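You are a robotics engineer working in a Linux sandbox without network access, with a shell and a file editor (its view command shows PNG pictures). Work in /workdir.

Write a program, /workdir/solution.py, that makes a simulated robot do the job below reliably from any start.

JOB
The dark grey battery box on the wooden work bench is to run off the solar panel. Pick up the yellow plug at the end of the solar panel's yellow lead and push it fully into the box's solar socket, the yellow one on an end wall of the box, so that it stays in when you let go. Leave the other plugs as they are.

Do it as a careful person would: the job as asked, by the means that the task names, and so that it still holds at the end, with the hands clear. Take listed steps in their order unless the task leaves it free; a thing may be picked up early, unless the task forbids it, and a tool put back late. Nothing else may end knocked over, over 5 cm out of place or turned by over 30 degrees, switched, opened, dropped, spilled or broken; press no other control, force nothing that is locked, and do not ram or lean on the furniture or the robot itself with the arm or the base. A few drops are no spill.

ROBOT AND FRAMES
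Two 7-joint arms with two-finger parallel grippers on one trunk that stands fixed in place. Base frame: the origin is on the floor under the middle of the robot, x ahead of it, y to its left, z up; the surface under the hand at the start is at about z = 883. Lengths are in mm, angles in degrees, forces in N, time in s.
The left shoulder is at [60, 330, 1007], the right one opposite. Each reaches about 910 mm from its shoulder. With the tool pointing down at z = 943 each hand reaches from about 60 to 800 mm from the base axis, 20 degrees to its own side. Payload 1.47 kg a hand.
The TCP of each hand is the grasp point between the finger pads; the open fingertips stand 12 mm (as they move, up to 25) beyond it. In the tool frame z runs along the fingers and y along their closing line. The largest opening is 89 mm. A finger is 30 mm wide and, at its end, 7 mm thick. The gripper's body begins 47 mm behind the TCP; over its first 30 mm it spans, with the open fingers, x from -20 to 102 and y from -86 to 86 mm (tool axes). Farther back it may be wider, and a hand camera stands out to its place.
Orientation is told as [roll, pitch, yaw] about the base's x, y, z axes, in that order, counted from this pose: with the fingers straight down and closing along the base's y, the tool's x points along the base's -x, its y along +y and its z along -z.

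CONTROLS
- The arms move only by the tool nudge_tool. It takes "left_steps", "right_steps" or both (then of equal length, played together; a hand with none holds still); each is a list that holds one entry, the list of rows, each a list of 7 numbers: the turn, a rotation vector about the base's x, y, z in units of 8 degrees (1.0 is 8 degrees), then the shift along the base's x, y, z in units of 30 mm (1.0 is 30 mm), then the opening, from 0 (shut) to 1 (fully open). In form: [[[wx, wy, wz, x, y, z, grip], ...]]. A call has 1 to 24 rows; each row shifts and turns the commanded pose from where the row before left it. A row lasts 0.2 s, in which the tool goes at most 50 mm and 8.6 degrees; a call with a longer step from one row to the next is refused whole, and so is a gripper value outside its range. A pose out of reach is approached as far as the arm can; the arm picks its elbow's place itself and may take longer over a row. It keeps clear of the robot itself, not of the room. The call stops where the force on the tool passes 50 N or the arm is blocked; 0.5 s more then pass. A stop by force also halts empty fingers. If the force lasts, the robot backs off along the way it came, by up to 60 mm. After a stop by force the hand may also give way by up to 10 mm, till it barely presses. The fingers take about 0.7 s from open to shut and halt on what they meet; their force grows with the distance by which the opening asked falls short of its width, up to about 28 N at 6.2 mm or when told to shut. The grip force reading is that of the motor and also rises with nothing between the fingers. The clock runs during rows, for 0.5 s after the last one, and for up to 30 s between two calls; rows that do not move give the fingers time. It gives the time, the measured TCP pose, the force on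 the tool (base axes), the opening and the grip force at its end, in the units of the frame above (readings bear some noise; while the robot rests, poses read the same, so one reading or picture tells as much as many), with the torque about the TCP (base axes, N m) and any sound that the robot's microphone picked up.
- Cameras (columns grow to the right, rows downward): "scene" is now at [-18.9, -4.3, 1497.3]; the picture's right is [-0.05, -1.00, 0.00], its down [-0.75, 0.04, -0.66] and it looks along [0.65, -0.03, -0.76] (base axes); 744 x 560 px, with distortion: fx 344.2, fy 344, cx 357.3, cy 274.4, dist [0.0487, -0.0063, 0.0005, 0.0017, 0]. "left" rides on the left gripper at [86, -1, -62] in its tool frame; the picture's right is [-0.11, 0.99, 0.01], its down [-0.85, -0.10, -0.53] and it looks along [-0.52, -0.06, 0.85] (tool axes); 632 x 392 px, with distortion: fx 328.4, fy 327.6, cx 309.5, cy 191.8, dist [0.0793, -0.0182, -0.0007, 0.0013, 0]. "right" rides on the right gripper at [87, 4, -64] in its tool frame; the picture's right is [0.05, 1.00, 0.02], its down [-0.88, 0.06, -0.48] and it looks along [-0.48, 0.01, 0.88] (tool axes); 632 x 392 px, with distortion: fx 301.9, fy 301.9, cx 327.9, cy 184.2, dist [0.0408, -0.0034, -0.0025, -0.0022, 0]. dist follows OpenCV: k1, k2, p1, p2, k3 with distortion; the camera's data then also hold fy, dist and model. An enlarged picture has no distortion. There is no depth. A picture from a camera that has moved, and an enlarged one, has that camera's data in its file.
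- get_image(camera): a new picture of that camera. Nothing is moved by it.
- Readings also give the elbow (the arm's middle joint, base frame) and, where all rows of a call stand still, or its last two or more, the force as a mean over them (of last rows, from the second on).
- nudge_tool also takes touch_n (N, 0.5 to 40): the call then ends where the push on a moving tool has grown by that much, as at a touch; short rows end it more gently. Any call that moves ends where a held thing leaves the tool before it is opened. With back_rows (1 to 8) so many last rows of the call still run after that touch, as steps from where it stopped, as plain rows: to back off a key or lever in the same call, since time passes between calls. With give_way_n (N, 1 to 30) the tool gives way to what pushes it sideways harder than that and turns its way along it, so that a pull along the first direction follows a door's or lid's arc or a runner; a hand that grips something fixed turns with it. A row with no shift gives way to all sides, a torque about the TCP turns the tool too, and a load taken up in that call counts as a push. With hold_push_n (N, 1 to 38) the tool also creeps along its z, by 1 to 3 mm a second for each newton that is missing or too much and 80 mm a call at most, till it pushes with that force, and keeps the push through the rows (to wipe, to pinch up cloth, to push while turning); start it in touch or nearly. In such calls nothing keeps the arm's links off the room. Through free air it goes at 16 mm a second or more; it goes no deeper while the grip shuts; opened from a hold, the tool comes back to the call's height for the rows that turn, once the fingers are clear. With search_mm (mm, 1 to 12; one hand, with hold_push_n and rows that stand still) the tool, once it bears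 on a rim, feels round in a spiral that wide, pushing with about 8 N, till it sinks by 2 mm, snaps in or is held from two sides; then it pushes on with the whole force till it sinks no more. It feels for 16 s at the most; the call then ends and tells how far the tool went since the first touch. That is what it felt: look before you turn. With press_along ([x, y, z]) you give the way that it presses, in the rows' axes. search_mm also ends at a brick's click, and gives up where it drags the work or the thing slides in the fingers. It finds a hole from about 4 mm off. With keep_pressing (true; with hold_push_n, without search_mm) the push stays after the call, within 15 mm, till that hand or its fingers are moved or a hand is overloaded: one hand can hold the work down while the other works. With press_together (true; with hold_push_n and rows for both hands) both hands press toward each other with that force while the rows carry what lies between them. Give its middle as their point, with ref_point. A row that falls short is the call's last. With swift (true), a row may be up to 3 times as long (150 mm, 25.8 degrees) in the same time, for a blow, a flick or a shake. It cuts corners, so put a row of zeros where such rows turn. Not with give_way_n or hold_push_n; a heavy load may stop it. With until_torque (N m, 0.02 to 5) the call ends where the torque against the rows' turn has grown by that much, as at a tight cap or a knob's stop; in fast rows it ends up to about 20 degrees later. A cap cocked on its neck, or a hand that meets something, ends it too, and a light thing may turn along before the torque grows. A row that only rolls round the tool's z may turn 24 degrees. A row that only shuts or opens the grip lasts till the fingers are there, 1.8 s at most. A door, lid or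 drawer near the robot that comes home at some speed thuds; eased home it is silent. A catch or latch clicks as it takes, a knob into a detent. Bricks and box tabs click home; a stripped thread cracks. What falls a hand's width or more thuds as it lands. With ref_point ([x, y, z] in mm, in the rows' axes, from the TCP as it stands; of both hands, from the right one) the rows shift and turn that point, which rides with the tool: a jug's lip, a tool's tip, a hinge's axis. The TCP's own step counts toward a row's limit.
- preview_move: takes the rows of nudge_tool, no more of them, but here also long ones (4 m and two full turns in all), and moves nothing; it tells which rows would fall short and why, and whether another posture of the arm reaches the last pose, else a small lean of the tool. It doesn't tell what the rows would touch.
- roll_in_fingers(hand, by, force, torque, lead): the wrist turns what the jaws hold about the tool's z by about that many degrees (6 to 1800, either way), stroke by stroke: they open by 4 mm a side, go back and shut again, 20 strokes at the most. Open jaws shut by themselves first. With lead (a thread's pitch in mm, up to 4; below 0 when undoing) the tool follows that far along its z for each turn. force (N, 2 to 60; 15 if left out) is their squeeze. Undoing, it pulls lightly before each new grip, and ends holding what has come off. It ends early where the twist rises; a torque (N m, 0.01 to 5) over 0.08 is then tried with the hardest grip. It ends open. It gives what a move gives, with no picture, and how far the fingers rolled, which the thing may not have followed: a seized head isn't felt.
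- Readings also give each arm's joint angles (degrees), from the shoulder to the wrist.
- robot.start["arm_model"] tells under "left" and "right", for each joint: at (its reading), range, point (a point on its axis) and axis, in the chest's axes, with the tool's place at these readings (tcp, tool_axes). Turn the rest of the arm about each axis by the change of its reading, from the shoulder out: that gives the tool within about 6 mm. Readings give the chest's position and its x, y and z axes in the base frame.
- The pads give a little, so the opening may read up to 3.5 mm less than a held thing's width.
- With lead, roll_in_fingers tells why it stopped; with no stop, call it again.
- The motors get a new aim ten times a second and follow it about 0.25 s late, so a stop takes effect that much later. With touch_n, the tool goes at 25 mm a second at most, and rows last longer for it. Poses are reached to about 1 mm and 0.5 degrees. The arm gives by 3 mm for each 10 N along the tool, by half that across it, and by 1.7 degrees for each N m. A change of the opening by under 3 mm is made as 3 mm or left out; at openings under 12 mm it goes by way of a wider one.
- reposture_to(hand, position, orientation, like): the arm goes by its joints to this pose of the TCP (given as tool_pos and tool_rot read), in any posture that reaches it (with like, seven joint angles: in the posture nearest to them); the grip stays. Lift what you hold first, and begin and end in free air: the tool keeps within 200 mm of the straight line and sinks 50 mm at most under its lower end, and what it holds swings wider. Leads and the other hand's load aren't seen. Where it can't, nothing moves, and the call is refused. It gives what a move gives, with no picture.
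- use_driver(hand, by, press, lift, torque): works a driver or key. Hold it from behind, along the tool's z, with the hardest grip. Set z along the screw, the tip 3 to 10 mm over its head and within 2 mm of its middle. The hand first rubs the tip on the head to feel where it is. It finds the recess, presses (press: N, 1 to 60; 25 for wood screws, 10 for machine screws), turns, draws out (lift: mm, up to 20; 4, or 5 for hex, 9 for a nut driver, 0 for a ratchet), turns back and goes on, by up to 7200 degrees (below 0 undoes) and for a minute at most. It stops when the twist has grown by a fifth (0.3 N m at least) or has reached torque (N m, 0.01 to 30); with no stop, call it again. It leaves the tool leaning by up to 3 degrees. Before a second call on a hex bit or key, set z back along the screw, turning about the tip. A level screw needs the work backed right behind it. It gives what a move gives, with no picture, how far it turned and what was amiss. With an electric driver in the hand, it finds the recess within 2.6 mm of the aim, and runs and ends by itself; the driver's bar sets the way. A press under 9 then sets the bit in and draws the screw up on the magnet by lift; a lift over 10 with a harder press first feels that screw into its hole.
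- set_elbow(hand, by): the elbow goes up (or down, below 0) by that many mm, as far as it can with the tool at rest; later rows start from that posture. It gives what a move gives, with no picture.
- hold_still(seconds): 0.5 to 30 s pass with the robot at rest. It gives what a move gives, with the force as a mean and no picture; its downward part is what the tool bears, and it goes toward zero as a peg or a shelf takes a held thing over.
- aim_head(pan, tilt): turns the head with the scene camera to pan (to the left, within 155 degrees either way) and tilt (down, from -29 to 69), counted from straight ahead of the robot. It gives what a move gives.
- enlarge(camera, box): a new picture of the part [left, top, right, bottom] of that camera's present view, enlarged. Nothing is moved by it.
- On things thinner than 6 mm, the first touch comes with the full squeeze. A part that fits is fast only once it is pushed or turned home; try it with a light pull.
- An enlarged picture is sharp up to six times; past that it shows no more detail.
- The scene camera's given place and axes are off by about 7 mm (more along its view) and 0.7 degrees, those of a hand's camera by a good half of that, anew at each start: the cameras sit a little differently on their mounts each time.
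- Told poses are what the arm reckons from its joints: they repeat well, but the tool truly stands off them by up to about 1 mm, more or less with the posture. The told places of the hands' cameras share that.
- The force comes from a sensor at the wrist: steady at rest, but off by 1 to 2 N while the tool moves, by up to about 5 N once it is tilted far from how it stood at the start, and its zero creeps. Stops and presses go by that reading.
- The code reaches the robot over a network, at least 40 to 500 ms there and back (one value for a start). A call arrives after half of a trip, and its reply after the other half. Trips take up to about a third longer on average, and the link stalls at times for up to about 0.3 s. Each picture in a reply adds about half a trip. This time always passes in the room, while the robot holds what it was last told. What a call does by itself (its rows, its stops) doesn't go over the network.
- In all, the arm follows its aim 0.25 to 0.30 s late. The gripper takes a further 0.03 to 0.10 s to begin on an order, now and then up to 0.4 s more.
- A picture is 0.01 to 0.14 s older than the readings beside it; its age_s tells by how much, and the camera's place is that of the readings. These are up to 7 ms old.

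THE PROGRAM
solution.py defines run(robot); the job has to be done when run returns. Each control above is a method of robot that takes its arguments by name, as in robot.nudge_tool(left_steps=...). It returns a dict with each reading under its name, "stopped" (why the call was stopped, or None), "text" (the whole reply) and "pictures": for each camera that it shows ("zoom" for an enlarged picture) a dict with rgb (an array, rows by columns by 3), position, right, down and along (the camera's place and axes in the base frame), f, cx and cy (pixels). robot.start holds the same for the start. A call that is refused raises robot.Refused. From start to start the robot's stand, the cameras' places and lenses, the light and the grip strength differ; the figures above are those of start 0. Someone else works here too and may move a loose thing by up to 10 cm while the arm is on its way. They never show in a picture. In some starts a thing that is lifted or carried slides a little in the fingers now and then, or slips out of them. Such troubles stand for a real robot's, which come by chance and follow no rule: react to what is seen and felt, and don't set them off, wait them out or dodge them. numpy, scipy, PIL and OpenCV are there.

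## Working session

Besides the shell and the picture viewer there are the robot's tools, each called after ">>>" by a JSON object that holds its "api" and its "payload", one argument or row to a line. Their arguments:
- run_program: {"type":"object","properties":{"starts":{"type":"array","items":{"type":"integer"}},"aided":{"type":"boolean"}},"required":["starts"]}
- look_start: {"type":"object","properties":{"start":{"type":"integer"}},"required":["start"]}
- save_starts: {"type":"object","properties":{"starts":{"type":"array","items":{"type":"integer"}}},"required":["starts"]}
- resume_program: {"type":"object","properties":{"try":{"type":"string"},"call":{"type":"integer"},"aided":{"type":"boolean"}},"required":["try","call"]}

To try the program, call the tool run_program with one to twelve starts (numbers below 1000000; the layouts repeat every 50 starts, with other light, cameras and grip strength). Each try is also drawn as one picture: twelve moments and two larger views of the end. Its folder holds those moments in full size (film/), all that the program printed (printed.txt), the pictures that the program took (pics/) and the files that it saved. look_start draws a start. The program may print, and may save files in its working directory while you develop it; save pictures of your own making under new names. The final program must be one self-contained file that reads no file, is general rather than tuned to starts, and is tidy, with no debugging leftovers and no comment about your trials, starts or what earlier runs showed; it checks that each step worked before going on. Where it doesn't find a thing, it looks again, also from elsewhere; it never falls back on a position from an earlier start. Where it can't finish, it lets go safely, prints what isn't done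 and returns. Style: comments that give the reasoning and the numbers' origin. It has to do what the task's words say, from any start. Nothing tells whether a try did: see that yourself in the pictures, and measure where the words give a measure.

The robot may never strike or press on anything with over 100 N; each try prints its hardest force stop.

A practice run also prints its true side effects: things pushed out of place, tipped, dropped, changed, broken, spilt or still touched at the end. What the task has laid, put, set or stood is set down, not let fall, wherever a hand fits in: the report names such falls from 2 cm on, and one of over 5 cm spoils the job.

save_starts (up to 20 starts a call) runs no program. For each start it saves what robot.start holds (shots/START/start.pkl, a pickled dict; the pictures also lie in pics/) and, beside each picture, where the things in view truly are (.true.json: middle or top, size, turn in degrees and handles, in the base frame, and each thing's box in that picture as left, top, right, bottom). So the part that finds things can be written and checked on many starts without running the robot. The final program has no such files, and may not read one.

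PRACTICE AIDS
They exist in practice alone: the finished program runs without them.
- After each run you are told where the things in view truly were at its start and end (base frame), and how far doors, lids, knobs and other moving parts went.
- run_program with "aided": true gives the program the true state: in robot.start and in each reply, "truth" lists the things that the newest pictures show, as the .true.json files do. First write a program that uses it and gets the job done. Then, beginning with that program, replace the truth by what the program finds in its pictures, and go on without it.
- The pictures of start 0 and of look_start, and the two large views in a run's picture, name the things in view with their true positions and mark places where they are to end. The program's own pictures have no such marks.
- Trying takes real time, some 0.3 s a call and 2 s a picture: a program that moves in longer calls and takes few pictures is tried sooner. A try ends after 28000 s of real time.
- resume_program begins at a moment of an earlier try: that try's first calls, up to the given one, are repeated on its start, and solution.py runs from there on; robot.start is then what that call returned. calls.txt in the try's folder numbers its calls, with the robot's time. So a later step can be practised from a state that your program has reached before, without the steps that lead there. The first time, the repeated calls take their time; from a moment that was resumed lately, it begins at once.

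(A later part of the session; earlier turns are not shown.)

>>> {"api": "run_program", "payload": {
  "starts": [1,2,3,4,5,6],
  "aided": true
}}

```text
start 1: the program ran to its end; ended at 106 s after 88 calls; force stops 0; side effects: battery box was pushed out of place; solar panel plug was not pressed home; picture: runs/012_start1/film.png
truly, at the start (base frame, mm): solar panel plug middle [548.0, 98.0, 889.0], turned -161.0 degrees; battery box solar socket middle [797.0, -116.0, 951.0], turned -3.0 degrees; work light plug middle [518.0, -94.0, 889.0], turned 144.0 degrees; modem plug middle [525.0, -218.0, 889.0], turned 22.0 degrees
truly, at the end (base frame, mm): solar panel plug middle [824.0, -54.0, 890.0], turned -125.0 degrees; battery box solar socket middle [815.0, -134.0, 951.0], turned 20.0 degrees; red charger lead middle [764.0, -98.0, 886.0]; work light lead middle [696.0, -19.0, 886.0]; battery box middle [827.0, -278.0, 956.0], turned -70.0 degrees; battery box handle middle [848.0, -265.0, 1054.0], turned to -0.0 degrees (shut 0.0, open 90.0); battery box lid middle [827.0, -274.0, 1041.0], turned to -0.0 degrees (shut 0.0, open 112.0); red charger plug middle [579.0, -120.0, 889.0], turned -154.0 degrees; solar panel lead middle [696.0, 83.0, 887.0]; work light switch middle [922.0, -8.0, 911.0], turned to -13.0 degrees (shut -13.0, open 13.0); work light middle [937.0, -8.0, 973.0], turned -93.0 degrees; battery box switch middle [775.0, -324.0, 987.0], turned to -13.0 degrees (shut -13.0, open 13.0); work light plug middle [518.0, -94.0, 889.0], turned 144.0 degrees; mains charger middle [935.0, -252.0, 901.0], turned -95.0 degrees; modem plug middle [525.0, -218.0, 889.0], turned 22.0 degrees; test lamp switch middle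 [966.0, 60.0, 1128.0], turned to -13.0 degrees (shut -13.0, open 13.0)
truly, parts that move: battery box switch turns from -13 (shut) to 13 (open) degrees: -13 at the start, -13 to -13 on the way, -13 at the end; battery box lid turns from 0 (shut) to 112 (open) degrees: -0 at the start, -0 to -0 on the way, -0 at the end; work light switch turns from -13 (shut) to 13 (open) degrees: -13 at the start, -13 to -13 on the way, -13 at the end; battery box handle turns from 0 (shut) to 90 (open) degrees: -0 at the start, -0 to -0 on the way, -0 at the end; test lamp switch turns from -13 (shut) to 13 (open) degrees: -13 at the start, -13 to -13 on the way, -13 at the end
ntered plug [810. -64. 953.] True in hand [-2.8 -0.3 23.6] [10.6 52.2] rel sock [16.4 57.1  2. ] -28.0 90 sock [ 813. -123.  951.] 19.0
 l 92.1 [782.3, -79.2, 959.8] [79.4, -3.0, -64.2] F [-1.1, 1.2, -1.7] o 10.8 27.9 q [47, 79, -23, 24, -60, 61, -169] ez 1013  
 r 92.1 [795.2, -134.2, 1072.3] [41.2, 28.7, -108.7] F [8.2, 0.7, 28.4] o 0.0 22.6 q [17, 27, -3, 86, -8, 18, -38] ez 1243  
   pushed plug [806. -73. 955.] True in hand [-4.5 -0.5 24.6] [ 9.7 45.2] rel sock [11.4 51.6  4. ] -21.0 90 sock [ 813. -125.  951.] 20.0
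 l 93.9 [780.7, -81.0, 959.0] [79.4, -3.0, -64.2] F [-1.0, 1.4, -2.0] o 10.8 27.4 q [48, 79, -27, 24, -56, 61, -169] ez 1013  
 r 93.9 [795.1, -134.2, 1072.3] [41.2, 28.7, -108.8] F [7.6, 0.6, 28.6] o 0.0 22.9 q [17, 27, -3, 86, -8, 18, -38] ez 1243  
 l 95.6 [780.3, -81.4, 959.4] [79.3, -3.0, -64.1] F [-1.0, 1.4, -2.5] o 10.8 27.3 q [47, 81, -27, 21, -55, 62, -171] ez 1005  
 r 95.6 [795.1, -134.2, 1072.3] [41.2, 28.7, -108.8] F [6.4, 0.1, 28.9] o 0.0 21.9 q [17, 27, -3, 86, -8, 18, -38] ez 1242  
 l 97.7 [778.8, -83.9, 959.7] [79.3, -3.1, -64.2] F [-0.6, 1.0, -2.0] o 10.8 28.4 q [48, 81, -29, 21, -53, 61, -171] ez 1004  
 r 97.7 [795.8, -136.5, 1072.2] [41.3, 28.6, -108.9] F [6.9, -1.6, 28.9] o 0.0 22.2 q [17, 27, -3, 86, -8, 18, -38] ez 1243  
 l 98.6 [778.8, -83.9, 959.7] [79.3, -3.1, -64.2] F [-0.5, 1.1, -2.2] o 10.8 27.9 q [48, 81, -29, 21, -53, 61, -171] ez 1004  
 r 98.6 [795.8, -136.5, 1072.2] [41.2, 28.6, -108.9] F [6.8, -1.6, 28.8] o 0.0 21.6 q [17, 27, -3, 86, -8, 18, -38] ez 1243  
   pushed2 plug [802. -78. 956.] True in hand [-4.6  0.5 23.8] [ 9.1 37.4] rel sock [ 6.9 51.1  5. ] -13.0 90 sock [ 813. -128.  951.] 20.0
 l 100.0 [778.5, -84.7, 959.6] [79.3, -3.2, -64.3] F [-0.8, 1.1, -1.9] o 19.5 0.0 q [48, 81, -29, 21, -53, 61, -171] ez 1004  
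 l 101.8 [743.7, -100.2, 967.1] [79.3, -3.1, -64.2] F [-0.7, 1.0, -2.5] o 19.5 0.0 q [56, 68, -27, 43, -60, 60, -162] ez 1069  
   released plug [824. -54. 890.] True in hand [ 10.8 -58.1 105. ] [-1.4 30. ] rel sock [ 35.8  66.1 -61. ] -125.0 86 sock [ 813. -128.  951.] 20.0
   released_l plug [824. -54. 890.] True in hand [ 10.8 -58.1 105. ] [-1.4 30. ] rel sock [ 35.8  66.1 -61. ] -125.0 86 sock [ 813. -128.  951.] 20.0
 r 105.4 [791.9, -134.2, 1114.9] [37.4, 27.1, -110.6] F [1.0, -0.1, -0.4] o 0.0 22.4 q [16, 26, -1, 77, -6, 31, -40] ez 1245  
   end plug [824. -54. 890.] True in hand [ 11.3 -57.9 104.8] [-1.4 30. ] rel sock [ 35.8  66.1 -61. ] -125.0 86 sock [ 813. -128.  951.] 20.0

start 2: the program ran to its end; ended at 108 s after 86 calls; force stops 0; side effects: solar panel plug was not pressed home; picture: runs/012_start2/film.png
truly, at the start (base frame, mm): solar panel plug middle [577.0, -12.0, 885.0], turned -137.0 degrees; battery box solar socket middle [754.0, -243.0, 947.0], turned -5.0 degrees; modem plug middle [459.0, -347.0, 885.0], turned 35.0 degrees; work light plug middle [514.0, -134.0, 885.0], turned -169.0 degrees; red charger plug middle [568.0, -247.0, 885.0], turned -129.0 degrees; solar panel lead middle [600.0, 57.0, 882.0]; battery box lid middle [705.0, -375.0, 1037.0], turned to -0.0 degrees (shut 0.0, open 112.0); fan plug middle [561.0, -438.0, 885.0], turned -152.0 degrees; battery box handle middle [728.0, -376.0, 1050.0], turned to -0.0 degrees (shut 0.0, open 90.0)
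truly, at the end (base frame, mm): solar panel plug middle [789.0, -191.0, 885.0], turned -134.0 degrees; battery box solar socket middle [756.0, -253.0, 947.0], turned 4.0 degrees; red charger lead middle [728.0, -224.0, 882.0]; work light lead middle [659.0, -100.0, 882.0]; battery box handle middle [751.0, -389.0, 1050.0], turned to -0.0 degrees (shut 0.0, open 90.0); battery box middle [728.0, -395.0, 952.0], turned -86.0 degrees; red charger plug middle [568.0, -247.0, 885.0], turned -129.0 degrees; battery box lid middle [729.0, -392.0, 1037.0], turned to -0.0 degrees (shut 0.0, open 112.0); solar panel lead middle [661.0, -45.0, 882.0]; work light switch middle [883.0, -138.0, 907.0], turned to -13.0 degrees (shut -13.0, open 13.0); work light plug middle [514.0, -134.0, 885.0], turned -169.0 degrees; work light middle [898.0, -140.0, 969.0], turned -95.0 degrees; battery box switch middle [666.0, -426.0, 982.0], turned to -13.0 degrees (shut -13.0, open 13.0); test lamp switch middle [929.0, -72.0, 1123.0], turned to -13.0 degrees (shut -13.0, open 13.0); mains charger middle [880.0, -389.0, 897.0], turned -95.0 degrees; fan plug middle [561.0, -438.0, 885.0], turned -152.0 degrees
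truly, parts that move: battery box lid turns from 0 (shut) to 112 (open) degrees: -0 at the start, -0 to -0 on the way, -0 at the end; battery box handle turns from 0 (shut) to 90 (open) degrees: -0 at the start, -0 to -0 on the way, -0 at the end; battery box switch turns from -13 (shut) to 13 (open) degrees: -13 at the start, -13 to -13 on the way, -13 at the end; work light switch turns from -13 (shut) to 13 (open) degrees: -13 at the start, -13 to -13 on the way, -13 at the end; test lamp switch turns from -13 (shut) to 13 (open) degrees: -13 at the start, -13 to -13 on the way, -13 at the end; battery box latch turns from 0 (shut) to 80 (open) degrees: -0 at the start, -0 to -0 on the way, -0 at the end
[ 769. -191.  946.] True in hand [-4.7  0.6 23. ] [ -1.8 -20.5] rel sock [12. 54. -1.] 29.0 90 sock [ 757. -245.  947.] 0.0
 l 94.6 [747.4, -194.6, 949.2] [79.9, -2.0, -83.7] F [-5.5, 12.6, -2.7] o 10.8 27.4 q [41, 78, 27, 27, -113, 58, -168] ez 1018  
 r 94.6 [753.1, -268.7, 1074.1] [41.6, 27.6, -109.6] F [6.0, -5.9, 28.2] o 0.0 22.9 q [8, 14, -2, 104, 11, 13, -64] ez 1277  
   pushed plug [ 771. -196.  946.] True in hand [-3.9  0.8 23.5] [ -1.4 -18.8] rel sock [14. 49. -1.] 25.0 90 sock [ 757. -245.  947.] 0.0
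 l 96.8 [744.9, -196.9, 949.6] [80.1, -1.9, -83.4] F [-11.4, 20.8, -3.2] o 10.8 28.7 q [41, 80, 31, 25, -117, 59, -169] ez 1011  
 r 96.8 [753.4, -269.1, 1074.1] [41.6, 27.6, -109.6] F [8.1, -6.8, 27.8] o 0.0 22.5 q [7, 14, -2, 104, 11, 13, -64] ez 1277  
 l 98.1 [740.5, -195.4, 949.3] [80.0, -2.2, -81.6] F [3.9, 6.4, -1.5] o 10.8 27.9 q [43, 82, 32, 20, -117, 61, -171] ez 999  
 r 98.1 [753.4, -269.4, 1074.1] [41.6, 27.6, -109.6] F [5.9, -6.4, 28.3] o 0.0 22.7 q [8, 14, -2, 104, 11, 13, -64] ez 1278  
 l 99.7 [738.3, -197.2, 949.6] [80.2, -1.8, -81.6] F [3.7, 5.4, -3.2] o 10.8 27.7 q [41, 82, 39, 24, -124, 64, -170] ez 1007  
 r 99.7 [753.1, -269.7, 1074.0] [41.7, 27.6, -109.6] F [5.2, -6.9, 29.3] o 0.0 22.3 q [8, 14, -2, 104, 11, 13, -63] ez 1278  
 l 100.9 [735.0, -200.1, 948.7] [80.2, -1.7, -81.6] F [1.9, 0.7, -2.6] o 10.8 28.1 q [42, 82, 40, 23, -125, 64, -171] ez 1005  
 r 100.9 [753.3, -270.2, 1074.0] [41.7, 27.6, -109.6] F [6.0, -7.0, 29.0] o 0.0 22.6 q [8, 14, -2, 104, 11, 13, -63] ez 1278  
   pushed2 plug [ 759. -201.  945.] True in hand [-4.3  0.2 23.9] [ -3.2 -22.4] rel sock [ 6.6 45.7 -2. ] 31.0 89 sock [ 756. -247.  947.] 4.0
 l 102.5 [735.0, -199.7, 948.4] [80.3, -1.7, -81.4] F [2.0, 1.0, -2.4] o 19.6 0.2 q [43, 83, 40, 21, -125, 64, -172] ez 999  
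 l 104.4 [696.4, -204.6, 955.4] [80.4, -1.7, -81.4] F [1.9, 0.9, -2.4] o 19.6 0.1 q [41, 67, 27, 48, -114, 69, -159] ez 1078  
   released plug [ 789. -191.  885.] True in hand [  1.7 -53.8 104. ] [ 4.5 37.1] rel sock [ 37.2  53.5 -62. ] -134.0 90 sock [ 756. -247.  947.] 4.0
   released_l plug [ 789. -191.  885.] True in hand [  1.7 -53.8 104. ] [ 4.5 37.1] rel sock [ 37.2  53.5 -62. ] -134.0 90 sock [ 756. -247.  947.] 4.0
 r 107.5 [748.4, -261.2, 1120.6] [37.6, 26.9, -110.8] F [0.6, 0.1, 0.1] o 0.0 22.8 q [8, 12, -3, 96, 8, 26, -60] ez 1282  
   end plug [ 789. -191.  885.] True in hand [  1.9 -53.1 103.6] [ 4.5 37.1] rel sock [ 37.2  53.5 -62. ] -134.0 90 sock [ 756. -247.  947.] 4.0

start 3: the program ran to its end; ended at 55 s after 50 calls; force stops 0; side effects: battery box lid is still touched; picture: runs/012_start3/film.png
truly, at the start (base frame, mm): solar panel plug middle [559.0, -63.0, 890.0], turned -87.0 degrees; battery box solar socket middle [730.0, -239.0, 952.0], turned -6.0 degrees; solar panel lead middle [572.0, 20.0, 887.0]; modem plug middle [424.0, -310.0, 890.0], turned -5.0 degrees; work light plug middle [456.0, -148.0, 890.0], turned 141.0 degrees; water glass middle [634.0, 280.0, 934.0], turned -68.0 degrees; battery box switch middle [610.0, -392.0, 987.0], turned to -13.0 degrees (shut -13.0, open 13.0); battery box lid middle [678.0, -371.0, 1042.0], turned to -0.0 degrees (shut 0.0, open 112.0); red charger plug middle [584.0, -230.0, 890.0], turned -141.0 degrees; battery box handle middle [700.0, -372.0, 1055.0], turned to -0.0 degrees (shut 0.0, open 90.0)
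truly, at the end (base frame, mm): solar panel plug middle [560.0, -63.0, 890.0], turned -89.0 degrees; battery box solar socket middle [730.0, -239.0, 952.0], turned -6.0 degrees; red charger lead middle [736.0, -202.0, 887.0]; battery box handle middle [701.0, -372.0, 1055.0], turned to -0.0 degrees (shut 0.0, open 90.0); work light lead middle [640.0, -117.0, 887.0]; battery box lid middle [679.0, -371.0, 1042.0], turned to -0.0 degrees (shut 0.0, open 112.0); battery box middle [676.0, -374.0, 957.0], turned -96.0 degrees; red charger plug middle [584.0, -230.0, 890.0], turned -141.0 degrees; work light switch middle [861.0, -138.0, 912.0], turned to -13.0 degrees (shut -13.0, open 13.0); work light middle [875.0, -140.0, 974.0], turned -96.0 degrees; battery box switch middle [610.0, -392.0, 987.0], turned to -13.0 degrees (shut -13.0, open 13.0); mains charger middle [852.0, -389.0, 902.0], turned -96.0 degrees; solar panel lead middle [572.0, 21.0, 887.0]; test lamp switch middle [908.0, -73.0, 1128.0], turned to -13.0 degrees (shut -13.0, open 13.0); work light plug middle [455.0, -148.0, 890.0], turned 141.0 degrees; fan lead middle [587.0, -449.0, 887.0]
truly, parts that move: battery box switch turns from -13 (shut) to 13 (open) degrees: -13 at the start, -13 to -13 on the way, -13 at the end; battery box lid turns from 0 (shut) to 112 (open) degrees: -0 at the start, -0 to -0 on the way, -0 at the end; battery box handle turns from 0 (shut) to 90 (open) degrees: -0 at the start, -0 to -0 on the way, -0 at the end; battery box latch turns from 0 (shut) to 80 (open) degrees: -0 at the start, -0 to -0 on the way, -0 at the end; work light switch turns from -13 (shut) to 13 (open) degrees: -13 at the start, -13 to -13 on the way, -13 at the end; test lamp switch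 turns from -13 (shut) to 13 (open) degrees: -13 at the start, -13 to -13 on the way, -13 at the end
 q [19, -4, -12, 112, 2, 27, -55] ez 1303  
   sock_top_far plug [560. -63. 890.] True in hand [ 3.2 -0.5 74.3] [-2.3 11.9] rel sock [-187.5  151.3  -62. ] -89.0 90 sock [ 731. -233.  952.] -6.0
 r 38.4 [724.4, -258.3, 1100.6] [37.6, 27.4, -110.7] F [0.0, 0.3, -0.6] o 0.0 21.8 q [17, 8, -12, 105, 12, 21, -63] ez 1289  
   sock_top plug [560. -63. 890.] True in hand [ 3.3 -0.5 74.3] [-2.3 11.9] rel sock [-187.5  151.3  -62. ] -89.0 90 sock [ 731. -233.  952.] -6.0
 r 41.2 [724.4, -258.3, 1081.2] [37.7, 27.4, -110.6] F [0.5, 0.5, 1.8] o 0.0 21.5 q [17, 9, -11, 107, 14, 18, -64] ez 1287 stopped in row 10 (right hand): the force on the tool changed by as much as was asked; the 
 r 43.1 [723.2, -258.5, 1079.3] [40.0, 28.2, -109.6] F [-10.0, 0.5, 26.6] o 0.0 22.2 q [16, 9, -10, 109, 15, 14, -66] ez 1288  
   sock_held plug [560. -63. 890.] True in hand [ 2.8 -0.8 75.3] [-2.3 12. ] rel sock [-187.5  151.3  -62. ] -89.0 90 sock [ 731. -233.  952.] -6.0
 l 45.5 [546.6, -96.5, 1007.2] [0.0, -34.9, 19.9] F [0.2, -0.1, -0.4] o 0.0 22.3 q [57, 25, -8, 85, -33, 61, -95] ez 1250  
   carry plug [560. -63. 890.] True in hand [ 47.4  26.9 109.9] [-18.9  32.8] rel sock [-187.5  151.3  -62. ] -89.0 90 sock [ 731. -233.  952.] -6.0
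 l 48.4 [602.8, -111.3, 993.1] [77.3, -41.5, -74.7] F [0.1, -0.6, -0.6] o 0.0 22.5 q [69, 32, -20, 97, -94, 53, -97] ez 1229  
elbow l 49.3 [602.7, -111.1, 993.2] [77.2, -41.6, -74.6] F [0.2, -0.6, -0.7] o 0.0 22.5 q [69, 32, -20, 97, -94, 53, -97] ez 1230  
 l 51.4 [708.5, -157.0, 1006.3] [80.3, -1.7, -107.6] F [0.6, -1.0, -0.4] o 0.0 22.7 q [56, 45, -26, 73, -122, 17, -122] ez 1180  
elbow l 52.5 [708.4, -156.8, 1006.4] [80.3, -1.9, -107.6] F [0.6, -0.6, -0.8] o 0.0 22.7 q [49, 43, -15, 74, -124, 21, -127] ez 1187  
   sock_side plug [560. -63. 890.] True in hand [  48.4 -141.8 -148. ] [ 9.8 68.8] rel sock [-187.5  151.3  -62. ] -89.0 90 sock [ 731. -233.  952.] -6.0
 l 53.9 [715.5, -177.7, 955.8] [80.0, -1.8, -108.1] F [0.4, -0.6, -0.6] o 0.0 22.3 q [49, 51, -14, 68, -125, 23, -125] ez 1151  
   ring plug [560. -63. 890.] True in hand [  62.8  -94.7 -169.6] [10.  68.2] rel sock [-187.5  151.3  -62. ] -89.0 90 sock [ 731. -233.  952.] -6.0
   ring_plug plug [560. -63. 890.] True in hand [  62.8  -94.7 -169.6] [10.  68.2] rel sock [-187.5  151.3  -62. ] -89.0 90 sock [ 731. -233.  952.] -6.0
   pair_far plug [560. -63. 890.] True in hand [  62.8  -94.7 -169.6] [10.  68.2] rel sock [-187.5  151.3  -62. ] -89.0 90 sock [ 731. -233.  952.] -6.0
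LOST

start 4: the program ran to its end; ended at 101 s after 68 calls; force stops 0; side effects: none; picture: runs/012_start4/film.png
truly, at the start (base frame, mm): solar panel plug middle [538.0, 126.0, 890.0], turned -25.0 degrees; battery box solar socket middle [763.0, -100.0, 952.0], turned 4.0 degrees; modem plug middle [504.0, -222.0, 890.0], turned -37.0 degrees; work light plug middle [516.0, -61.0, 890.0], turned -164.0 degrees; red charger plug middle [581.0, -79.0, 890.0], turned -156.0 degrees; battery box switch middle [672.0, -272.0, 987.0], turned to -13.0 degrees (shut -13.0, open 13.0); battery box lid middle [736.0, -238.0, 1042.0], turned to -0.0 degrees (shut 0.0, open 112.0); battery box handle middle [758.0, -236.0, 1055.0], turned to -0.0 degrees (shut 0.0, open 90.0); fan plug middle [629.0, -327.0, 893.0], turned -169.0 degrees
truly, at the end (base frame, mm): solar panel plug middle [763.0, -73.0, 950.0], turned -164.0 degrees; battery box solar socket middle [763.0, -100.0, 952.0], turned 4.0 degrees; red charger lead middle [759.0, -60.0, 887.0]; battery box middle [734.0, -242.0, 957.0], turned -86.0 degrees; battery box handle middle [758.0, -236.0, 1055.0], turned to -0.0 degrees (shut 0.0, open 90.0); red charger plug middle [581.0, -79.0, 890.0], turned -156.0 degrees; work light lead middle [644.0, 36.0, 887.0]; battery box lid middle [736.0, -238.0, 1042.0], turned to -0.0 degrees (shut 0.0, open 112.0); solar panel lead middle [668.0, 93.0, 895.0]; work light plug middle [516.0, -61.0, 890.0], turned -164.0 degrees; battery box switch middle [672.0, -272.0, 987.0], turned to -13.0 degrees (shut -13.0, open 13.0); work light switch middle [874.0, 23.0, 912.0], turned to -13.0 degrees (shut -13.0, open 13.0); work light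 middle [889.0, 24.0, 974.0], turned -86.0 degrees; modem plug middle [504.0, -222.0, 890.0], turned -37.0 degrees; test lamp switch middle [909.0, 96.0, 1128.0], turned to -13.0 degrees (shut -13.0, open 13.0); mains charger middle [910.0, -225.0, 902.0], turned -86.0 degrees
truly, parts that move: battery box switch turns from -13 (shut) to 13 (open) degrees: -13 at the start, -13 to -13 on the way, -13 at the end; battery box lid turns from 0 (shut) to 112 (open) degrees: -0 at the start, -0 to -0 on the way, -0 at the end; battery box handle turns from 0 (shut) to 90 (open) degrees: -0 at the start, -0 to -0 on the way, -0 at the end; work light switch turns from -13 (shut) to 13 (open) degrees: -13 at the start, -13 to -13 on the way, -13 at the end; test lamp switch turns from -13 (shut) to 13 (open) degrees: -13 at the start, -13 to -13 on the way, -13 at the end
 10.6 27.9 q [35, 41, 0, 85, -123, 40, -130] ez 1192  
   ring_near plug [760. -68. 952.] True in hand [-5.8  0.8 23.3] [-0.7  8. ] rel sock [-0.8 26.1  0. ] -175.0 90 sock [763. -94. 952.] 4.0
   pair plug [760. -68. 952.] True in hand [-5.8  0.8 23.3] [-0.7  8. ] rel sock [-0.8 26.1  0. ] -175.0 90 sock [763. -94. 952.] 4.0
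 l 83.0 [737.5, -64.4, 954.3] [80.3, -2.0, -92.8] F [-1.5, 0.2, -3.6] o 10.6 27.9 q [36, 41, 0, 84, -123, 40, -131] ez 1191 stopped in row 6 (left hand): the force on the tool changed by as much as was asked; the c 
   entered plug [761. -71. 952.] True in hand [-5.4  1.6 23.9] [-0.6  8. ] rel sock [ 0.  23.1  0. ] -175.0 90 sock [763. -94. 952.] 4.0
 l 86.4 [742.2, -65.4, 953.9] [80.5, -1.5, -91.3] F [-7.4, 17.7, -2.1] o 10.6 28.2 q [36, 43, 0, 82, -120, 41, -133] ez 1185  
 r 86.4 [760.1, -117.6, 1079.0] [40.2, 28.2, -109.4] F [-2.6, -3.0, 28.5] o 0.0 23.0 q [20, 21, -4, 92, -12, 19, -32] ez 1260  
   pushed plug [765. -71. 952.] True in hand [-5.   1.8 22.9] [0.9 8.3] rel sock [ 4.  22.8  0. ] -173.0 91 sock [763. -94. 952.] 4.0
 l 88.8 [742.7, -66.1, 953.9] [80.6, -1.4, -90.8] F [-7.2, 21.4, -1.7] o 10.6 28.2 q [36, 43, 0, 82, -120, 42, -134] ez 1183  
 r 88.8 [760.2, -117.6, 1079.0] [40.2, 28.1, -109.4] F [-2.4, -3.0, 28.6] o 0.0 22.7 q [20, 21, -4, 92, -12, 19, -32] ez 1260  
   pushed2 plug [765. -71. 952.] True in hand [-4.5  1.7 22.4] [0.7 6.8] rel sock [ 4.  22.8  0. ] -174.0 91 sock [763. -94. 952.] 4.0
 l 90.7 [741.8, -65.9, 953.9] [80.5, -1.7, -91.5] F [2.0, 8.9, -3.9] o 10.6 27.9 q [36, 43, 0, 82, -121, 41, -133] ez 1186  
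 l 91.9 [741.0, -67.4, 954.0] [80.4, -1.8, -92.0] F [5.0, 2.7, -4.9] o 10.6 27.7 q [36, 42, 0, 83, -121, 40, -132] ez 1186  
 l 93.7 [740.2, -67.4, 954.6] [80.6, -1.8, -92.0] F [-1.3, -0.5, -3.1] o 19.8 0.1 q [36, 42, 0, 83, -121, 41, -132] ez 1186  
 l 95.5 [696.5, -70.7, 960.5] [80.2, -1.8, -92.6] F [-1.0, -0.4, -3.1] o 19.8 0.0 q [39, 35, 0, 93, -121, 44, -130] ez 1214  
   released plug [763. -73. 950.] True in hand [ 1.   1.  67.3] [ 8.3 17.2] rel sock [ 1.9 20.9 -2. ] -164.0 97 sock [763. -94. 952.] 4.0
   released_l plug [763. -73. 950.] True in hand [ 1.   1.  67.3] [ 8.3 17.2] rel sock [ 1.9 20.9 -2. ] -164.0 97 sock [763. -94. 952.] 4.0
 r 100.2 [761.1, -117.7, 1125.2] [37.4, 26.9, -110.6] F [2.8, -0.6, -0.6] o 0.0 22.5 q [18, 21, -1, 83, -9, 30, -35] ez 1261  
   end plug [763. -73. 950.] True in hand [ 1.3  1.6 66. ] [ 8.4 17.2] rel sock [ 1.9 20.9 -2. ] -164.0 97 sock [763. -94. 952.] 4.0

start 5: the program ran to its end; ended at 74 s after 62 calls; force stops 0; side effects: none; picture: runs/012_start5/film.png
truly, at the start (base frame, mm): solar panel plug middle [499.0, 32.0, 880.0], turned -52.0 degrees; battery box solar socket middle [715.0, -187.0, 943.0], turned -2.0 degrees; work light plug middle [442.0, -177.0, 880.0], turned 158.0 degrees; modem plug middle [451.0, -272.0, 880.0], turned -2.0 degrees; red charger plug middle [539.0, -163.0, 880.0], turned -153.0 degrees; battery box switch middle [608.0, -349.0, 978.0], turned to -13.0 degrees (shut -13.0, open 13.0); battery box lid middle [675.0, -322.0, 1032.0], turned to -0.0 degrees (shut 0.0, open 112.0); fan plug middle [487.0, -402.0, 880.0], turned 151.0 degrees; solar panel lead middle [515.0, 80.0, 877.0]; battery box handle middle [697.0, -321.0, 1045.0], turned to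 -0.0 degrees (shut 0.0, open 90.0); test lamp head middle [758.0, 187.0, 1341.0], turned to -0.0 degrees (shut 0.0, open 75.0); work light lead middle [609.0, -83.0, 877.0]; battery box middle [673.0, -325.0, 948.0], turned -92.0 degrees; water glass middle [555.0, 332.0, 925.0], turned -73.0 degrees
truly, at the end (base frame, mm): solar panel plug middle [718.0, -161.0, 943.0], turned 178.0 degrees; battery box solar socket middle [716.0, -187.0, 943.0], turned -2.0 degrees; red charger lead middle [700.0, -141.0, 878.0]; work light lead middle [609.0, -83.0, 877.0]; battery box middle [673.0, -325.0, 948.0], turned -92.0 degrees; red charger plug middle [539.0, -163.0, 880.0], turned -153.0 degrees; battery box handle middle [697.0, -321.0, 1045.0], turned to -0.0 degrees (shut 0.0, open 90.0); battery box lid middle [675.0, -322.0, 1032.0], turned to -0.0 degrees (shut 0.0, open 112.0); solar panel lead middle [625.0, 8.0, 887.0]; work light switch middle [838.0, -75.0, 903.0], turned to -13.0 degrees (shut -13.0, open 13.0); battery box switch middle [608.0, -348.0, 978.0], turned to -13.0 degrees (shut -13.0, open 13.0); work light middle [853.0, -75.0, 964.0], turned -92.0 degrees; work light plug middle [442.0, -177.0, 880.0], turned 158.0 degrees; modem plug middle [451.0, -272.0, 880.0], turned -2.0 degrees; test lamp switch middle [880.0, -6.0, 1119.0], turned to -13.0 degrees (shut -13.0, open 13.0); mains charger middle [850.0, -326.0, 893.0], turned -92.0 degrees
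truly, parts that move: battery box switch turns from -13 (shut) to 13 (open) degrees: -13 at the start, -13 to -13 on the way, -13 at the end; battery box lid turns from 0 (shut) to 112 (open) degrees: -0 at the start, -0 to -0 on the way, -0 at the end; battery box handle turns from 0 (shut) to 90 (open) degrees: -0 at the start, -0 to -0 on the way, -0 at the end; test lamp head turns from 0 (shut) to 75 (open) degrees: -0 at the start, -0 to -0 on the way, -0 at the end; work light switch turns from -13 (shut) to 13 (open) degrees: -13 at the start, -13 to -13 on the way, -13 at the end; test lamp switch turns from -13 (shut) to 13 (open) degrees: -13 at the start, -13 to -13 on the way, -13 at the end
ear plug [ 717. -155.  944.] True in hand [-5.3  1.  23.7] [ 0.2 13.1] rel sock [-0.1 26.   1. ] 178.0 90 sock [ 716. -181.  943.] -2.0
   pair plug [ 717. -155.  943.] True in hand [-5.3  0.1 23.8] [ 0.2 13.1] rel sock [-0.1 26.   0. ] 178.0 90 sock [ 716. -181.  943.] -2.0
 l 60.2 [695.8, -148.5, 946.7] [80.2, -2.1, -104.9] F [-0.6, -1.8, 0.0] o 10.8 28.1 q [47, 44, -8, 81, -129, 31, -122] ez 1181 stopped in row 7 (left hand): the force on the tool changed by as much as was asked; the c 
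   entered plug [ 717. -160.  943.] True in hand [-5.5  0.1 23.8] [-0.  12.1] rel sock [ 0.1 21.   0. ] 177.0 90 sock [ 716. -181.  943.] -2.0
 l 63.0 [698.1, -150.5, 945.9] [80.3, -1.8, -103.6] F [-9.4, 17.2, 2.2] o 10.8 27.7 q [47, 45, -8, 79, -126, 32, -125] ez 1177  
 r 63.0 [710.7, -205.5, 1070.0] [40.3, 28.0, -109.6] F [-9.0, -1.9, 28.1] o 0.0 22.7 q [12, 8, -2, 112, -3, 11, -46] ez 1289  
   pushed plug [ 719. -161.  943.] True in hand [-5.2  0.8 23. ] [0.8 9.6] rel sock [ 2.1 20.1  0. ] 176.0 91 sock [ 716. -181.  943.] -2.0
 l 64.9 [698.2, -150.8, 946.0] [80.3, -1.6, -103.2] F [-7.8, 20.4, 1.5] o 10.8 27.9 q [47, 45, -8, 79, -125, 32, -126] ez 1176  
 r 64.9 [710.8, -205.6, 1070.0] [40.4, 28.0, -109.6] F [-7.4, -2.1, 28.0] o 0.0 23.0 q [12, 8, -2, 112, -3, 11, -46] ez 1289  
   pushed2 plug [ 719. -161.  943.] True in hand [-5.1  0.7 22.8] [0.8 8.2] rel sock [ 2.1 20.1  0. ] 175.0 91 sock [ 716. -181.  943.] -2.0
 l 66.3 [698.2, -150.6, 945.9] [80.4, -1.8, -103.6] F [1.0, 7.3, 0.0] o 10.8 27.4 q [47, 45, -8, 79, -126, 32, -125] ez 1176  
 l 67.3 [698.1, -150.5, 946.0] [80.2, -1.9, -103.9] F [4.6, 2.6, -1.3] o 10.8 28.0 q [47, 45, -8, 80, -126, 32, -125] ez 1178  
 l 69.0 [698.1, -150.5, 946.3] [80.4, -1.9, -103.8] F [-0.9, -1.8, -0.3] o 19.6 0.0 q [47, 45, -8, 80, -126, 32, -124] ez 1178  
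 l 70.6 [654.5, -147.3, 953.9] [80.4, -2.0, -104.9] F [-0.9, -2.3, -0.1] o 19.6 0.0 q [51, 37, -8, 91, -128, 36, -121] ez 1207  
   released plug [ 718. -161.  943.] True in hand [ 3.5  0.2 65.8] [ 1.2 12.9] rel sock [ 1.1 20.1  0. ] 178.0 91 sock [ 716. -181.  943.] -2.0
   released_l plug [ 718. -161.  943.] True in hand [ 3.5  0.2 65.8] [ 1.2 12.9] rel sock [ 1.1 20.1  0. ] 178.0 91 sock [ 716. -181.  943.] -2.0
 r 73.8 [710.8, -205.4, 1120.3] [37.7, 27.1, -110.7] F [-0.5, -0.2, -0.1] o 0.0 22.7 q [11, 6, -1, 104, -1, 23, -47] ez 1292  
   end plug [ 718. -161.  943.] True in hand [ 3.4  0.5 65.2] [ 1.3 12.8] rel sock [ 1.1 20.1  0. ] 178.0 91 sock [ 716. -181.  943.] -2.0

start 6: the program ran to its end; ended at 70 s after 63 calls; force stops 0; side effects: none; picture: runs/012_start6/film.png
truly, at the start (base frame, mm): solar panel plug middle [578.0, 45.0, 876.0], turned -54.0 degrees; battery box solar socket middle [760.0, -142.0, 938.0], turned -1.0 degrees; modem plug middle [512.0, -202.0, 877.0], turned -5.0 degrees; red charger plug middle [529.0, -144.0, 876.0], turned -178.0 degrees; work light plug middle [494.0, -76.0, 876.0], turned 155.0 degrees; battery box switch middle [656.0, -306.0, 974.0], turned to -13.0 degrees (shut -13.0, open 13.0); solar panel lead middle [592.0, 113.0, 873.0]; battery box lid middle [722.0, -277.0, 1028.0], turned to -0.0 degrees (shut 0.0, open 112.0); test lamp head middle [796.0, 233.0, 1337.0], turned to -0.0 degrees (shut 0.0, open 75.0)
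truly, at the end (base frame, mm): solar panel plug middle [762.0, -117.0, 938.0], turned -179.0 degrees; battery box solar socket middle [760.0, -142.0, 938.0], turned -1.0 degrees; red charger lead middle [732.0, -119.0, 873.0]; work light lead middle [663.0, -30.0, 873.0]; battery box middle [720.0, -281.0, 943.0], turned -91.0 degrees; battery box handle middle [744.0, -276.0, 1041.0], turned to -0.0 degrees (shut 0.0, open 90.0); battery box lid middle [722.0, -277.0, 1028.0], turned to -0.0 degrees (shut 0.0, open 112.0); solar panel lead middle [675.0, 53.0, 883.0]; red charger plug middle [529.0, -144.0, 876.0], turned -178.0 degrees; work light switch middle [880.0, -28.0, 898.0], turned to -13.0 degrees (shut -13.0, open 13.0); battery box switch middle [656.0, -305.0, 974.0], turned to -13.0 degrees (shut -13.0, open 13.0); work light middle [895.0, -28.0, 960.0], turned -91.0 degrees; work light plug middle [494.0, -76.0, 876.0], turned 155.0 degrees; modem plug middle [512.0, -202.0, 877.0], turned -5.0 degrees; test lamp switch middle [921.0, 42.0, 1115.0], turned to -13.0 degrees (shut -13.0, open 13.0); mains charger middle [897.0, -278.0, 888.0], turned -91.0 degrees
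truly, parts that move: battery box switch turns from -13 (shut) to 13 (open) degrees: -13 at the start, -13 to -13 on the way, -13 at the end; battery box lid turns from 0 (shut) to 112 (open) degrees: -0 at the start, -0 to -0 on the way, -0 at the end; test lamp head turns from 0 (shut) to 75 (open) degrees: -0 at the start, -0 to -0 on the way, -0 at the end; battery box handle turns from 0 (shut) to 90 (open) degrees: -0 at the start, -0 to -0 on the way, -0 at the end; work light switch turns from -13 (shut) to 13 (open) degrees: -13 at the start, -13 to -13 on the way, -13 at the end; test lamp switch turns from -13 (shut) to 13 (open) degrees: -13 at the start, -13 to -13 on the way, -13 at the end
38.] -1.0
   pair plug [ 760. -109.  937.] True in hand [-5.3 -1.6 23.6] [-0.1 10.2] rel sock [-0.6 27.  -1. ] 178.0 90 sock [ 760. -136.  938.] -1.0
 l 56.6 [739.6, -105.2, 943.0] [80.1, -1.9, -102.0] F [0.7, 0.7, -0.6] o 10.8 24.8 q [40, 46, -6, 77, -130, 30, -123] ez 1171 stopped in row 8 (left hand): the force on the tool changed by as much as was asked; the c 
   entered plug [ 761. -116.  938.] True in hand [-5.9 -1.1 23.7] [ 0.2 12.1] rel sock [ 0.5 20.   0. ] 180.0 90 sock [ 760. -136.  938.] -1.0
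 l 59.1 [741.0, -107.6, 942.5] [80.0, -1.9, -100.4] F [-10.2, 19.7, 2.5] o 10.8 24.7 q [41, 47, -7, 76, -126, 31, -126] ez 1166  
 r 59.1 [755.5, -161.3, 1065.6] [40.5, 28.1, -109.4] F [-7.2, -2.1, 28.7] o 0.0 19.0 q [18, 19, -5, 99, -6, 14, -40] ez 1266  
   pushed plug [ 762. -117.  938.] True in hand [-5.3 -0.7 22.8] [0.8 9.4] rel sock [ 1.6 19.   0. ] 179.0 91 sock [ 760. -136.  938.] -1.0
 l 60.6 [741.1, -107.9, 942.6] [80.0, -1.7, -99.9] F [-7.3, 22.4, 1.3] o 10.8 25.0 q [41, 47, -7, 76, -125, 31, -127] ez 1166  
 r 60.6 [755.6, -161.3, 1065.6] [40.5, 28.1, -109.4] F [-7.2, -2.2, 28.7] o 0.0 19.0 q [18, 19, -5, 99, -6, 14, -40] ez 1266  
   pushed2 plug [ 762. -117.  938.] True in hand [-5.2 -0.8 22.6] [0.9 8.9] rel sock [ 1.6 19.   0. ] 179.0 91 sock [ 760. -136.  938.] -1.0
 l 61.8 [741.2, -107.7, 942.6] [80.0, -1.8, -100.6] F [2.8, 8.2, -0.8] o 10.8 24.8 q [41, 47, -7, 76, -127, 31, -126] ez 1167  
 l 62.6 [740.9, -107.6, 942.6] [80.0, -2.0, -100.9] F [5.4, 4.3, -1.0] o 10.8 24.9 q [41, 47, -7, 76, -127, 30, -125] ez 1168  
 l 63.5 [740.6, -107.5, 942.6] [80.0, -2.1, -101.1] F [5.3, 2.1, -1.1] o 10.8 24.9 q [41, 47, -7, 76, -128, 30, -125] ez 1167  
 l 65.0 [740.8, -107.4, 942.1] [80.1, -2.2, -101.0] F [0.5, 0.3, -0.6] o 19.6 0.0 q [41, 47, -7, 76, -128, 30, -124] ez 1167  
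 l 66.5 [697.7, -103.0, 950.3] [80.2, -2.2, -101.5] F [0.4, 0.4, -0.6] o 19.6 0.1 q [44, 39, -7, 88, -130, 34, -121] ez 1201  
   released plug [ 762. -117.  938.] True in hand [-0.4 -0.9 66.9] [ 1.  12.5] rel sock [ 1.6 19.   0. ] -179.0 91 sock [ 760. -136.  938.] -1.0
   released_l plug [ 762. -117.  938.] True in hand [-0.4 -0.9 66.9] [ 1.  12.5] rel sock [ 1.6 19.   0. ] -179.0 91 sock [ 760. -136.  938.] -1.0
 r 69.3 [755.8, -161.0, 1112.9] [37.6, 27.0, -110.6] F [-0.3, -0.1, 0.1] o 0.0 18.7 q [17, 17, -3, 91, -4, 26, -42] ez 1270  
   end plug [ 762. -117.  938.] True in hand [-0.5 -0.  65.8] [ 1.  12.5] rel sock [ 1.6 19.   0. ] -179.0 91 sock [ 760. -136.  938.] -1.0
```

```bash
cd /workdir && for s in 1 2 3; do echo == $s; grep -E "^   (plug_low|grasp|held|laid|sock_held|carry|sock_side|ring |ring_near)|MOVED" runs/012_start$s/printed.txt | cut -c1-150; done; echo; sed -n '/grasp/,/sock_top_far/p' runs/012_start3/printed.txt | cut -c1-230 | head -12
```

```text
== 1
   plug_low plug [548.  98. 889.] True in hand [ 5.5  0.4 45. ] [0.  0.4] rel sock [-259.9  194.7  -62. ] -161.0 90 sock [ 797. -110.  951.] -3.0
   grasp plug [548.  98. 889.] True in hand [ 5.5 -0.3 20. ] [0.  1.4] rel sock [-259.9  194.7  -62. ] -161.0 89 sock [ 797. -110.  951.] -3.0
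   held plug [548.  98. 904.] True in hand [ 5.8  0.4 19.4] [0.  1.3] rel sock [-259.9  194.7  -47. ] -161.0 89 sock [ 797. -110.  951.] -3.0
   laid plug [553. 105. 889.] True in hand [ 6.7  1.1 99.7] [6.3 0.1] rel sock [-255.2  201.9  -62. ] -72.0 90 sock [ 797. -110.  951.] -3.0
   plug_low plug [553. 105. 889.] True in hand [-0.6  0.5 47.7] [-0.1 11.9] rel sock [-255.2  201.9  -62. ] -72.0 90 sock [ 797. -110.  951.] -3.0
   grasp plug [553. 105. 889.] True in hand [-5.4  0.  23.9] [-0.1 11.9] rel sock [-255.2  201.9  -62. ] -72.0 90 sock [ 797. -110.  951.] -3.0
   held plug [552. 105. 939.] True in hand [-4.9 -0.1 23.5] [ 0.  11.9] rel sock [-256.2  201.9  -12. ] -72.0 90 sock [ 797. -110.  951.] -3.0
   sock_held plug [551. 105. 940.] True in hand [-4.7  0.3 23.6] [-0. 12.] rel sock [-257.2  201.8  -11. ] -72.0 90 sock [ 797. -110.  951.] -3.0
   carry plug [624.  26. 989.] True in hand [-4.7  0.3 23.7] [ 3.8 11.8] rel sock [-180.2  126.8   38. ] -66.0 113 sock [ 797. -110.  951.] -3.0
   sock_side plug [ 792.  -45. 1001.] True in hand [-4.3 -0.1 23.5] [ -1.8 -22.2] rel sock [-8.7 64.6 50. ] 7.0 90 sock [ 797. -110.  951.] -3.0
   ring plug [802. -67. 951.] True in hand [-4.1  0.4 24.7] [ -1.  -17.8] rel sock [ 2.4 43.2  0. ] 3.0 90 sock [ 797. -110.  951.] -3.0
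   ring_near plug [810. -64. 954.] True in hand [-4.9 -0.1 23.6] [ 7.1 24.5] rel sock [16.4 57.1  3. ] 1.0 90 sock [ 813. -123.  951.] 19.0
== 2
   plug_low plug [577. -12. 885.] True in hand [ 5.4 -0.  44.1] [0. 1.] rel sock [-196.5  208.7  -62. ] -137.0 89 sock [ 755. -237.  947.] -5.0
   grasp plug [577. -12. 885.] True in hand [ 5.2  0.3 18.8] [0. 1.] rel sock [-196.5  208.7  -62. ] -137.0 89 sock [ 755. -237.  947.] -5.0
   held plug [577. -11. 899.] True in hand [ 4.9 -0.3 19.5] [0. 1.] rel sock [-196.5  209.7  -48. ] -137.0 89 sock [ 755. -237.  947.] -5.0
   laid plug [579.  -8. 885.] True in hand [ 5.   1.5 99.5] [7.3 1.3] rel sock [-194.8  212.9  -62. ] -81.0 89 sock [ 755. -237.  947.] -5.0
   plug_low plug [579.  -8. 885.] True in hand [-0.1 -0.2 48.3] [ 0.2 13. ] rel sock [-194.8  212.9  -62. ] -81.0 89 sock [ 755. -237.  947.] -5.0
   grasp plug [579.  -8. 885.] True in hand [-5.4  0.3 22.8] [-0.8 11.9] rel sock [-194.8  212.9  -62. ] -82.0 90 sock [ 755. -237.  947.] -5.0
   held plug [579.  -9. 935.] True in hand [-5.5 -0.9 23. ] [-0.8 11.9] rel sock [-194.7  211.9  -12. ] -82.0 90 sock [ 755. -237.  947.] -5.0
   sock_held plug [578.  -8. 935.] True in hand [-4.8  0.1 23.6] [-0.8 12. ] rel sock [-195.8  212.8  -12. ] -82.0 90 sock [ 755. -237.  947.] -5.0
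   carry plug [586. -97. 985.] True in hand [-4.8 -0.8 23.3] [ 4.5 12.1] rel sock [-180.1  124.8   38. ] -65.0 113 sock [ 755. -237.  947.] -5.0
   sock_side plug [ 752. -172.  997.] True in hand [-4.4 -0.1 23.9] [ 0.8 -9. ] rel sock [-8.2 64.6 50. ] -8.0 90 sock [ 755. -237.  947.] -5.0
   ring plug [ 760. -194.  948.] True in hand [-5.   1.3 23.9] [ -1.  -16.8] rel sock [ 1.7 43.3  1. ] 0.0 90 sock [ 755. -237.  947.] -5.0
   ring_near plug [ 769. -189.  947.] True in hand [-5.   0.8 23.3] [ -1.7 -19.9] rel sock [12. 56.  0.] 29.0 90 sock [ 757. -245.  947.] 0.0
== 3
   plug_low plug [559. -63. 890.] True in hand [-0.7  0.2 48.4] [-0.3 11.9] rel sock [-188.5  151.2  -62. ] -87.0 90 sock [ 731. -233.  952.] -6.0
   grasp plug [560. -64. 890.] True in hand [-5.2  0.2 30.4] [-2.3 11.1] rel sock [-187.4  150.3  -62. ] -89.0 91 sock [ 731. -233.  952.] -6.0
   held plug [560. -63. 890.] True in hand [ 3.  -0.3 74.2] [-2.2 11.9] rel sock [-187.5  151.3  -62. ] -89.0 90 sock [ 731. -233.  952.] -6.0
   sock_held plug [560. -63. 890.] True in hand [ 2.8 -0.8 75.3] [-2.3 12. ] rel sock [-187.5  151.3  -62. ] -89.0 90 sock [ 731. -233.  952.] -6.0
   carry plug [560. -63. 890.] True in hand [ 47.4  26.9 109.9] [-18.9  32.8] rel sock [-187.5  151.3  -62. ] -89.0 90 sock [ 731. -233.  952.] -6.0
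   sock_side plug [560. -63. 890.] True in hand [  48.4 -141.8 -148. ] [ 9.8 68.8] rel sock [-187.5  151.3  -62. ] -89.0 90 sock [ 731. -233.  952.] -
   ring plug [560. -63. 890.] True in hand [  62.8  -94.7 -169.6] [10.  68.2] rel sock [-187.5  151.3  -62. ] -89.0 90 sock [ 731. -233.  952.] -6.0

   grasp plug [560. -64. 890.] True in hand [-5.2  0.2 30.4] [-2.3 11.1] rel sock [-187.4  150.3  -62. ] -89.0 91 sock [ 731. -233.  952.] -6.0
 l 30.4 [547.6, -63.0, 963.2] [-0.3, -11.9, 3.3] F [0.2, -0.2, -0.2] o 0.0 22.5 q [42, 24, 0, 88, -9, 59, -131] ez 1252  
   held plug [560. -63. 890.] True in hand [ 3.  -0.3 74.2] [-2.2 11.9] rel sock [-187.5  151.3  -62. ] -89.0 90 sock [ 731. -233.  952.] -6.0
 r 33.2 [430.1, -300.2, 1200.0] [-0.2, 0.1, -69.8] F [-0.3, 0.3, 0.2] o 0.0 21.9 q [24, -15, -15, 93, -4, 101, -101] ez 1303  
 r 35.8 [664.2, -257.3, 1149.9] [37.2, 26.8, -111.0] F [-0.4, 0.4, -0.3] o 0.0 21.7 q [18, -4, -12, 112, 2, 27, -55] ez 1303  
elbow r 36.8 [664.0, -257.2, 1150.4] [37.3, 26.8, -110.9] F [-0.3, 0.1, -0.2] o 0.0 21.9 q [19, -4, -12, 112, 2, 27, -55] ez 1303  
   sock_top_far plug [560. -63. 890.] True in hand [ 3.2 -0.5 74.3] [-2.3 11.9] rel sock [-187.5  151.3  -62. ] -89.0 90 sock [ 731. -233.  952.] -6.0
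```

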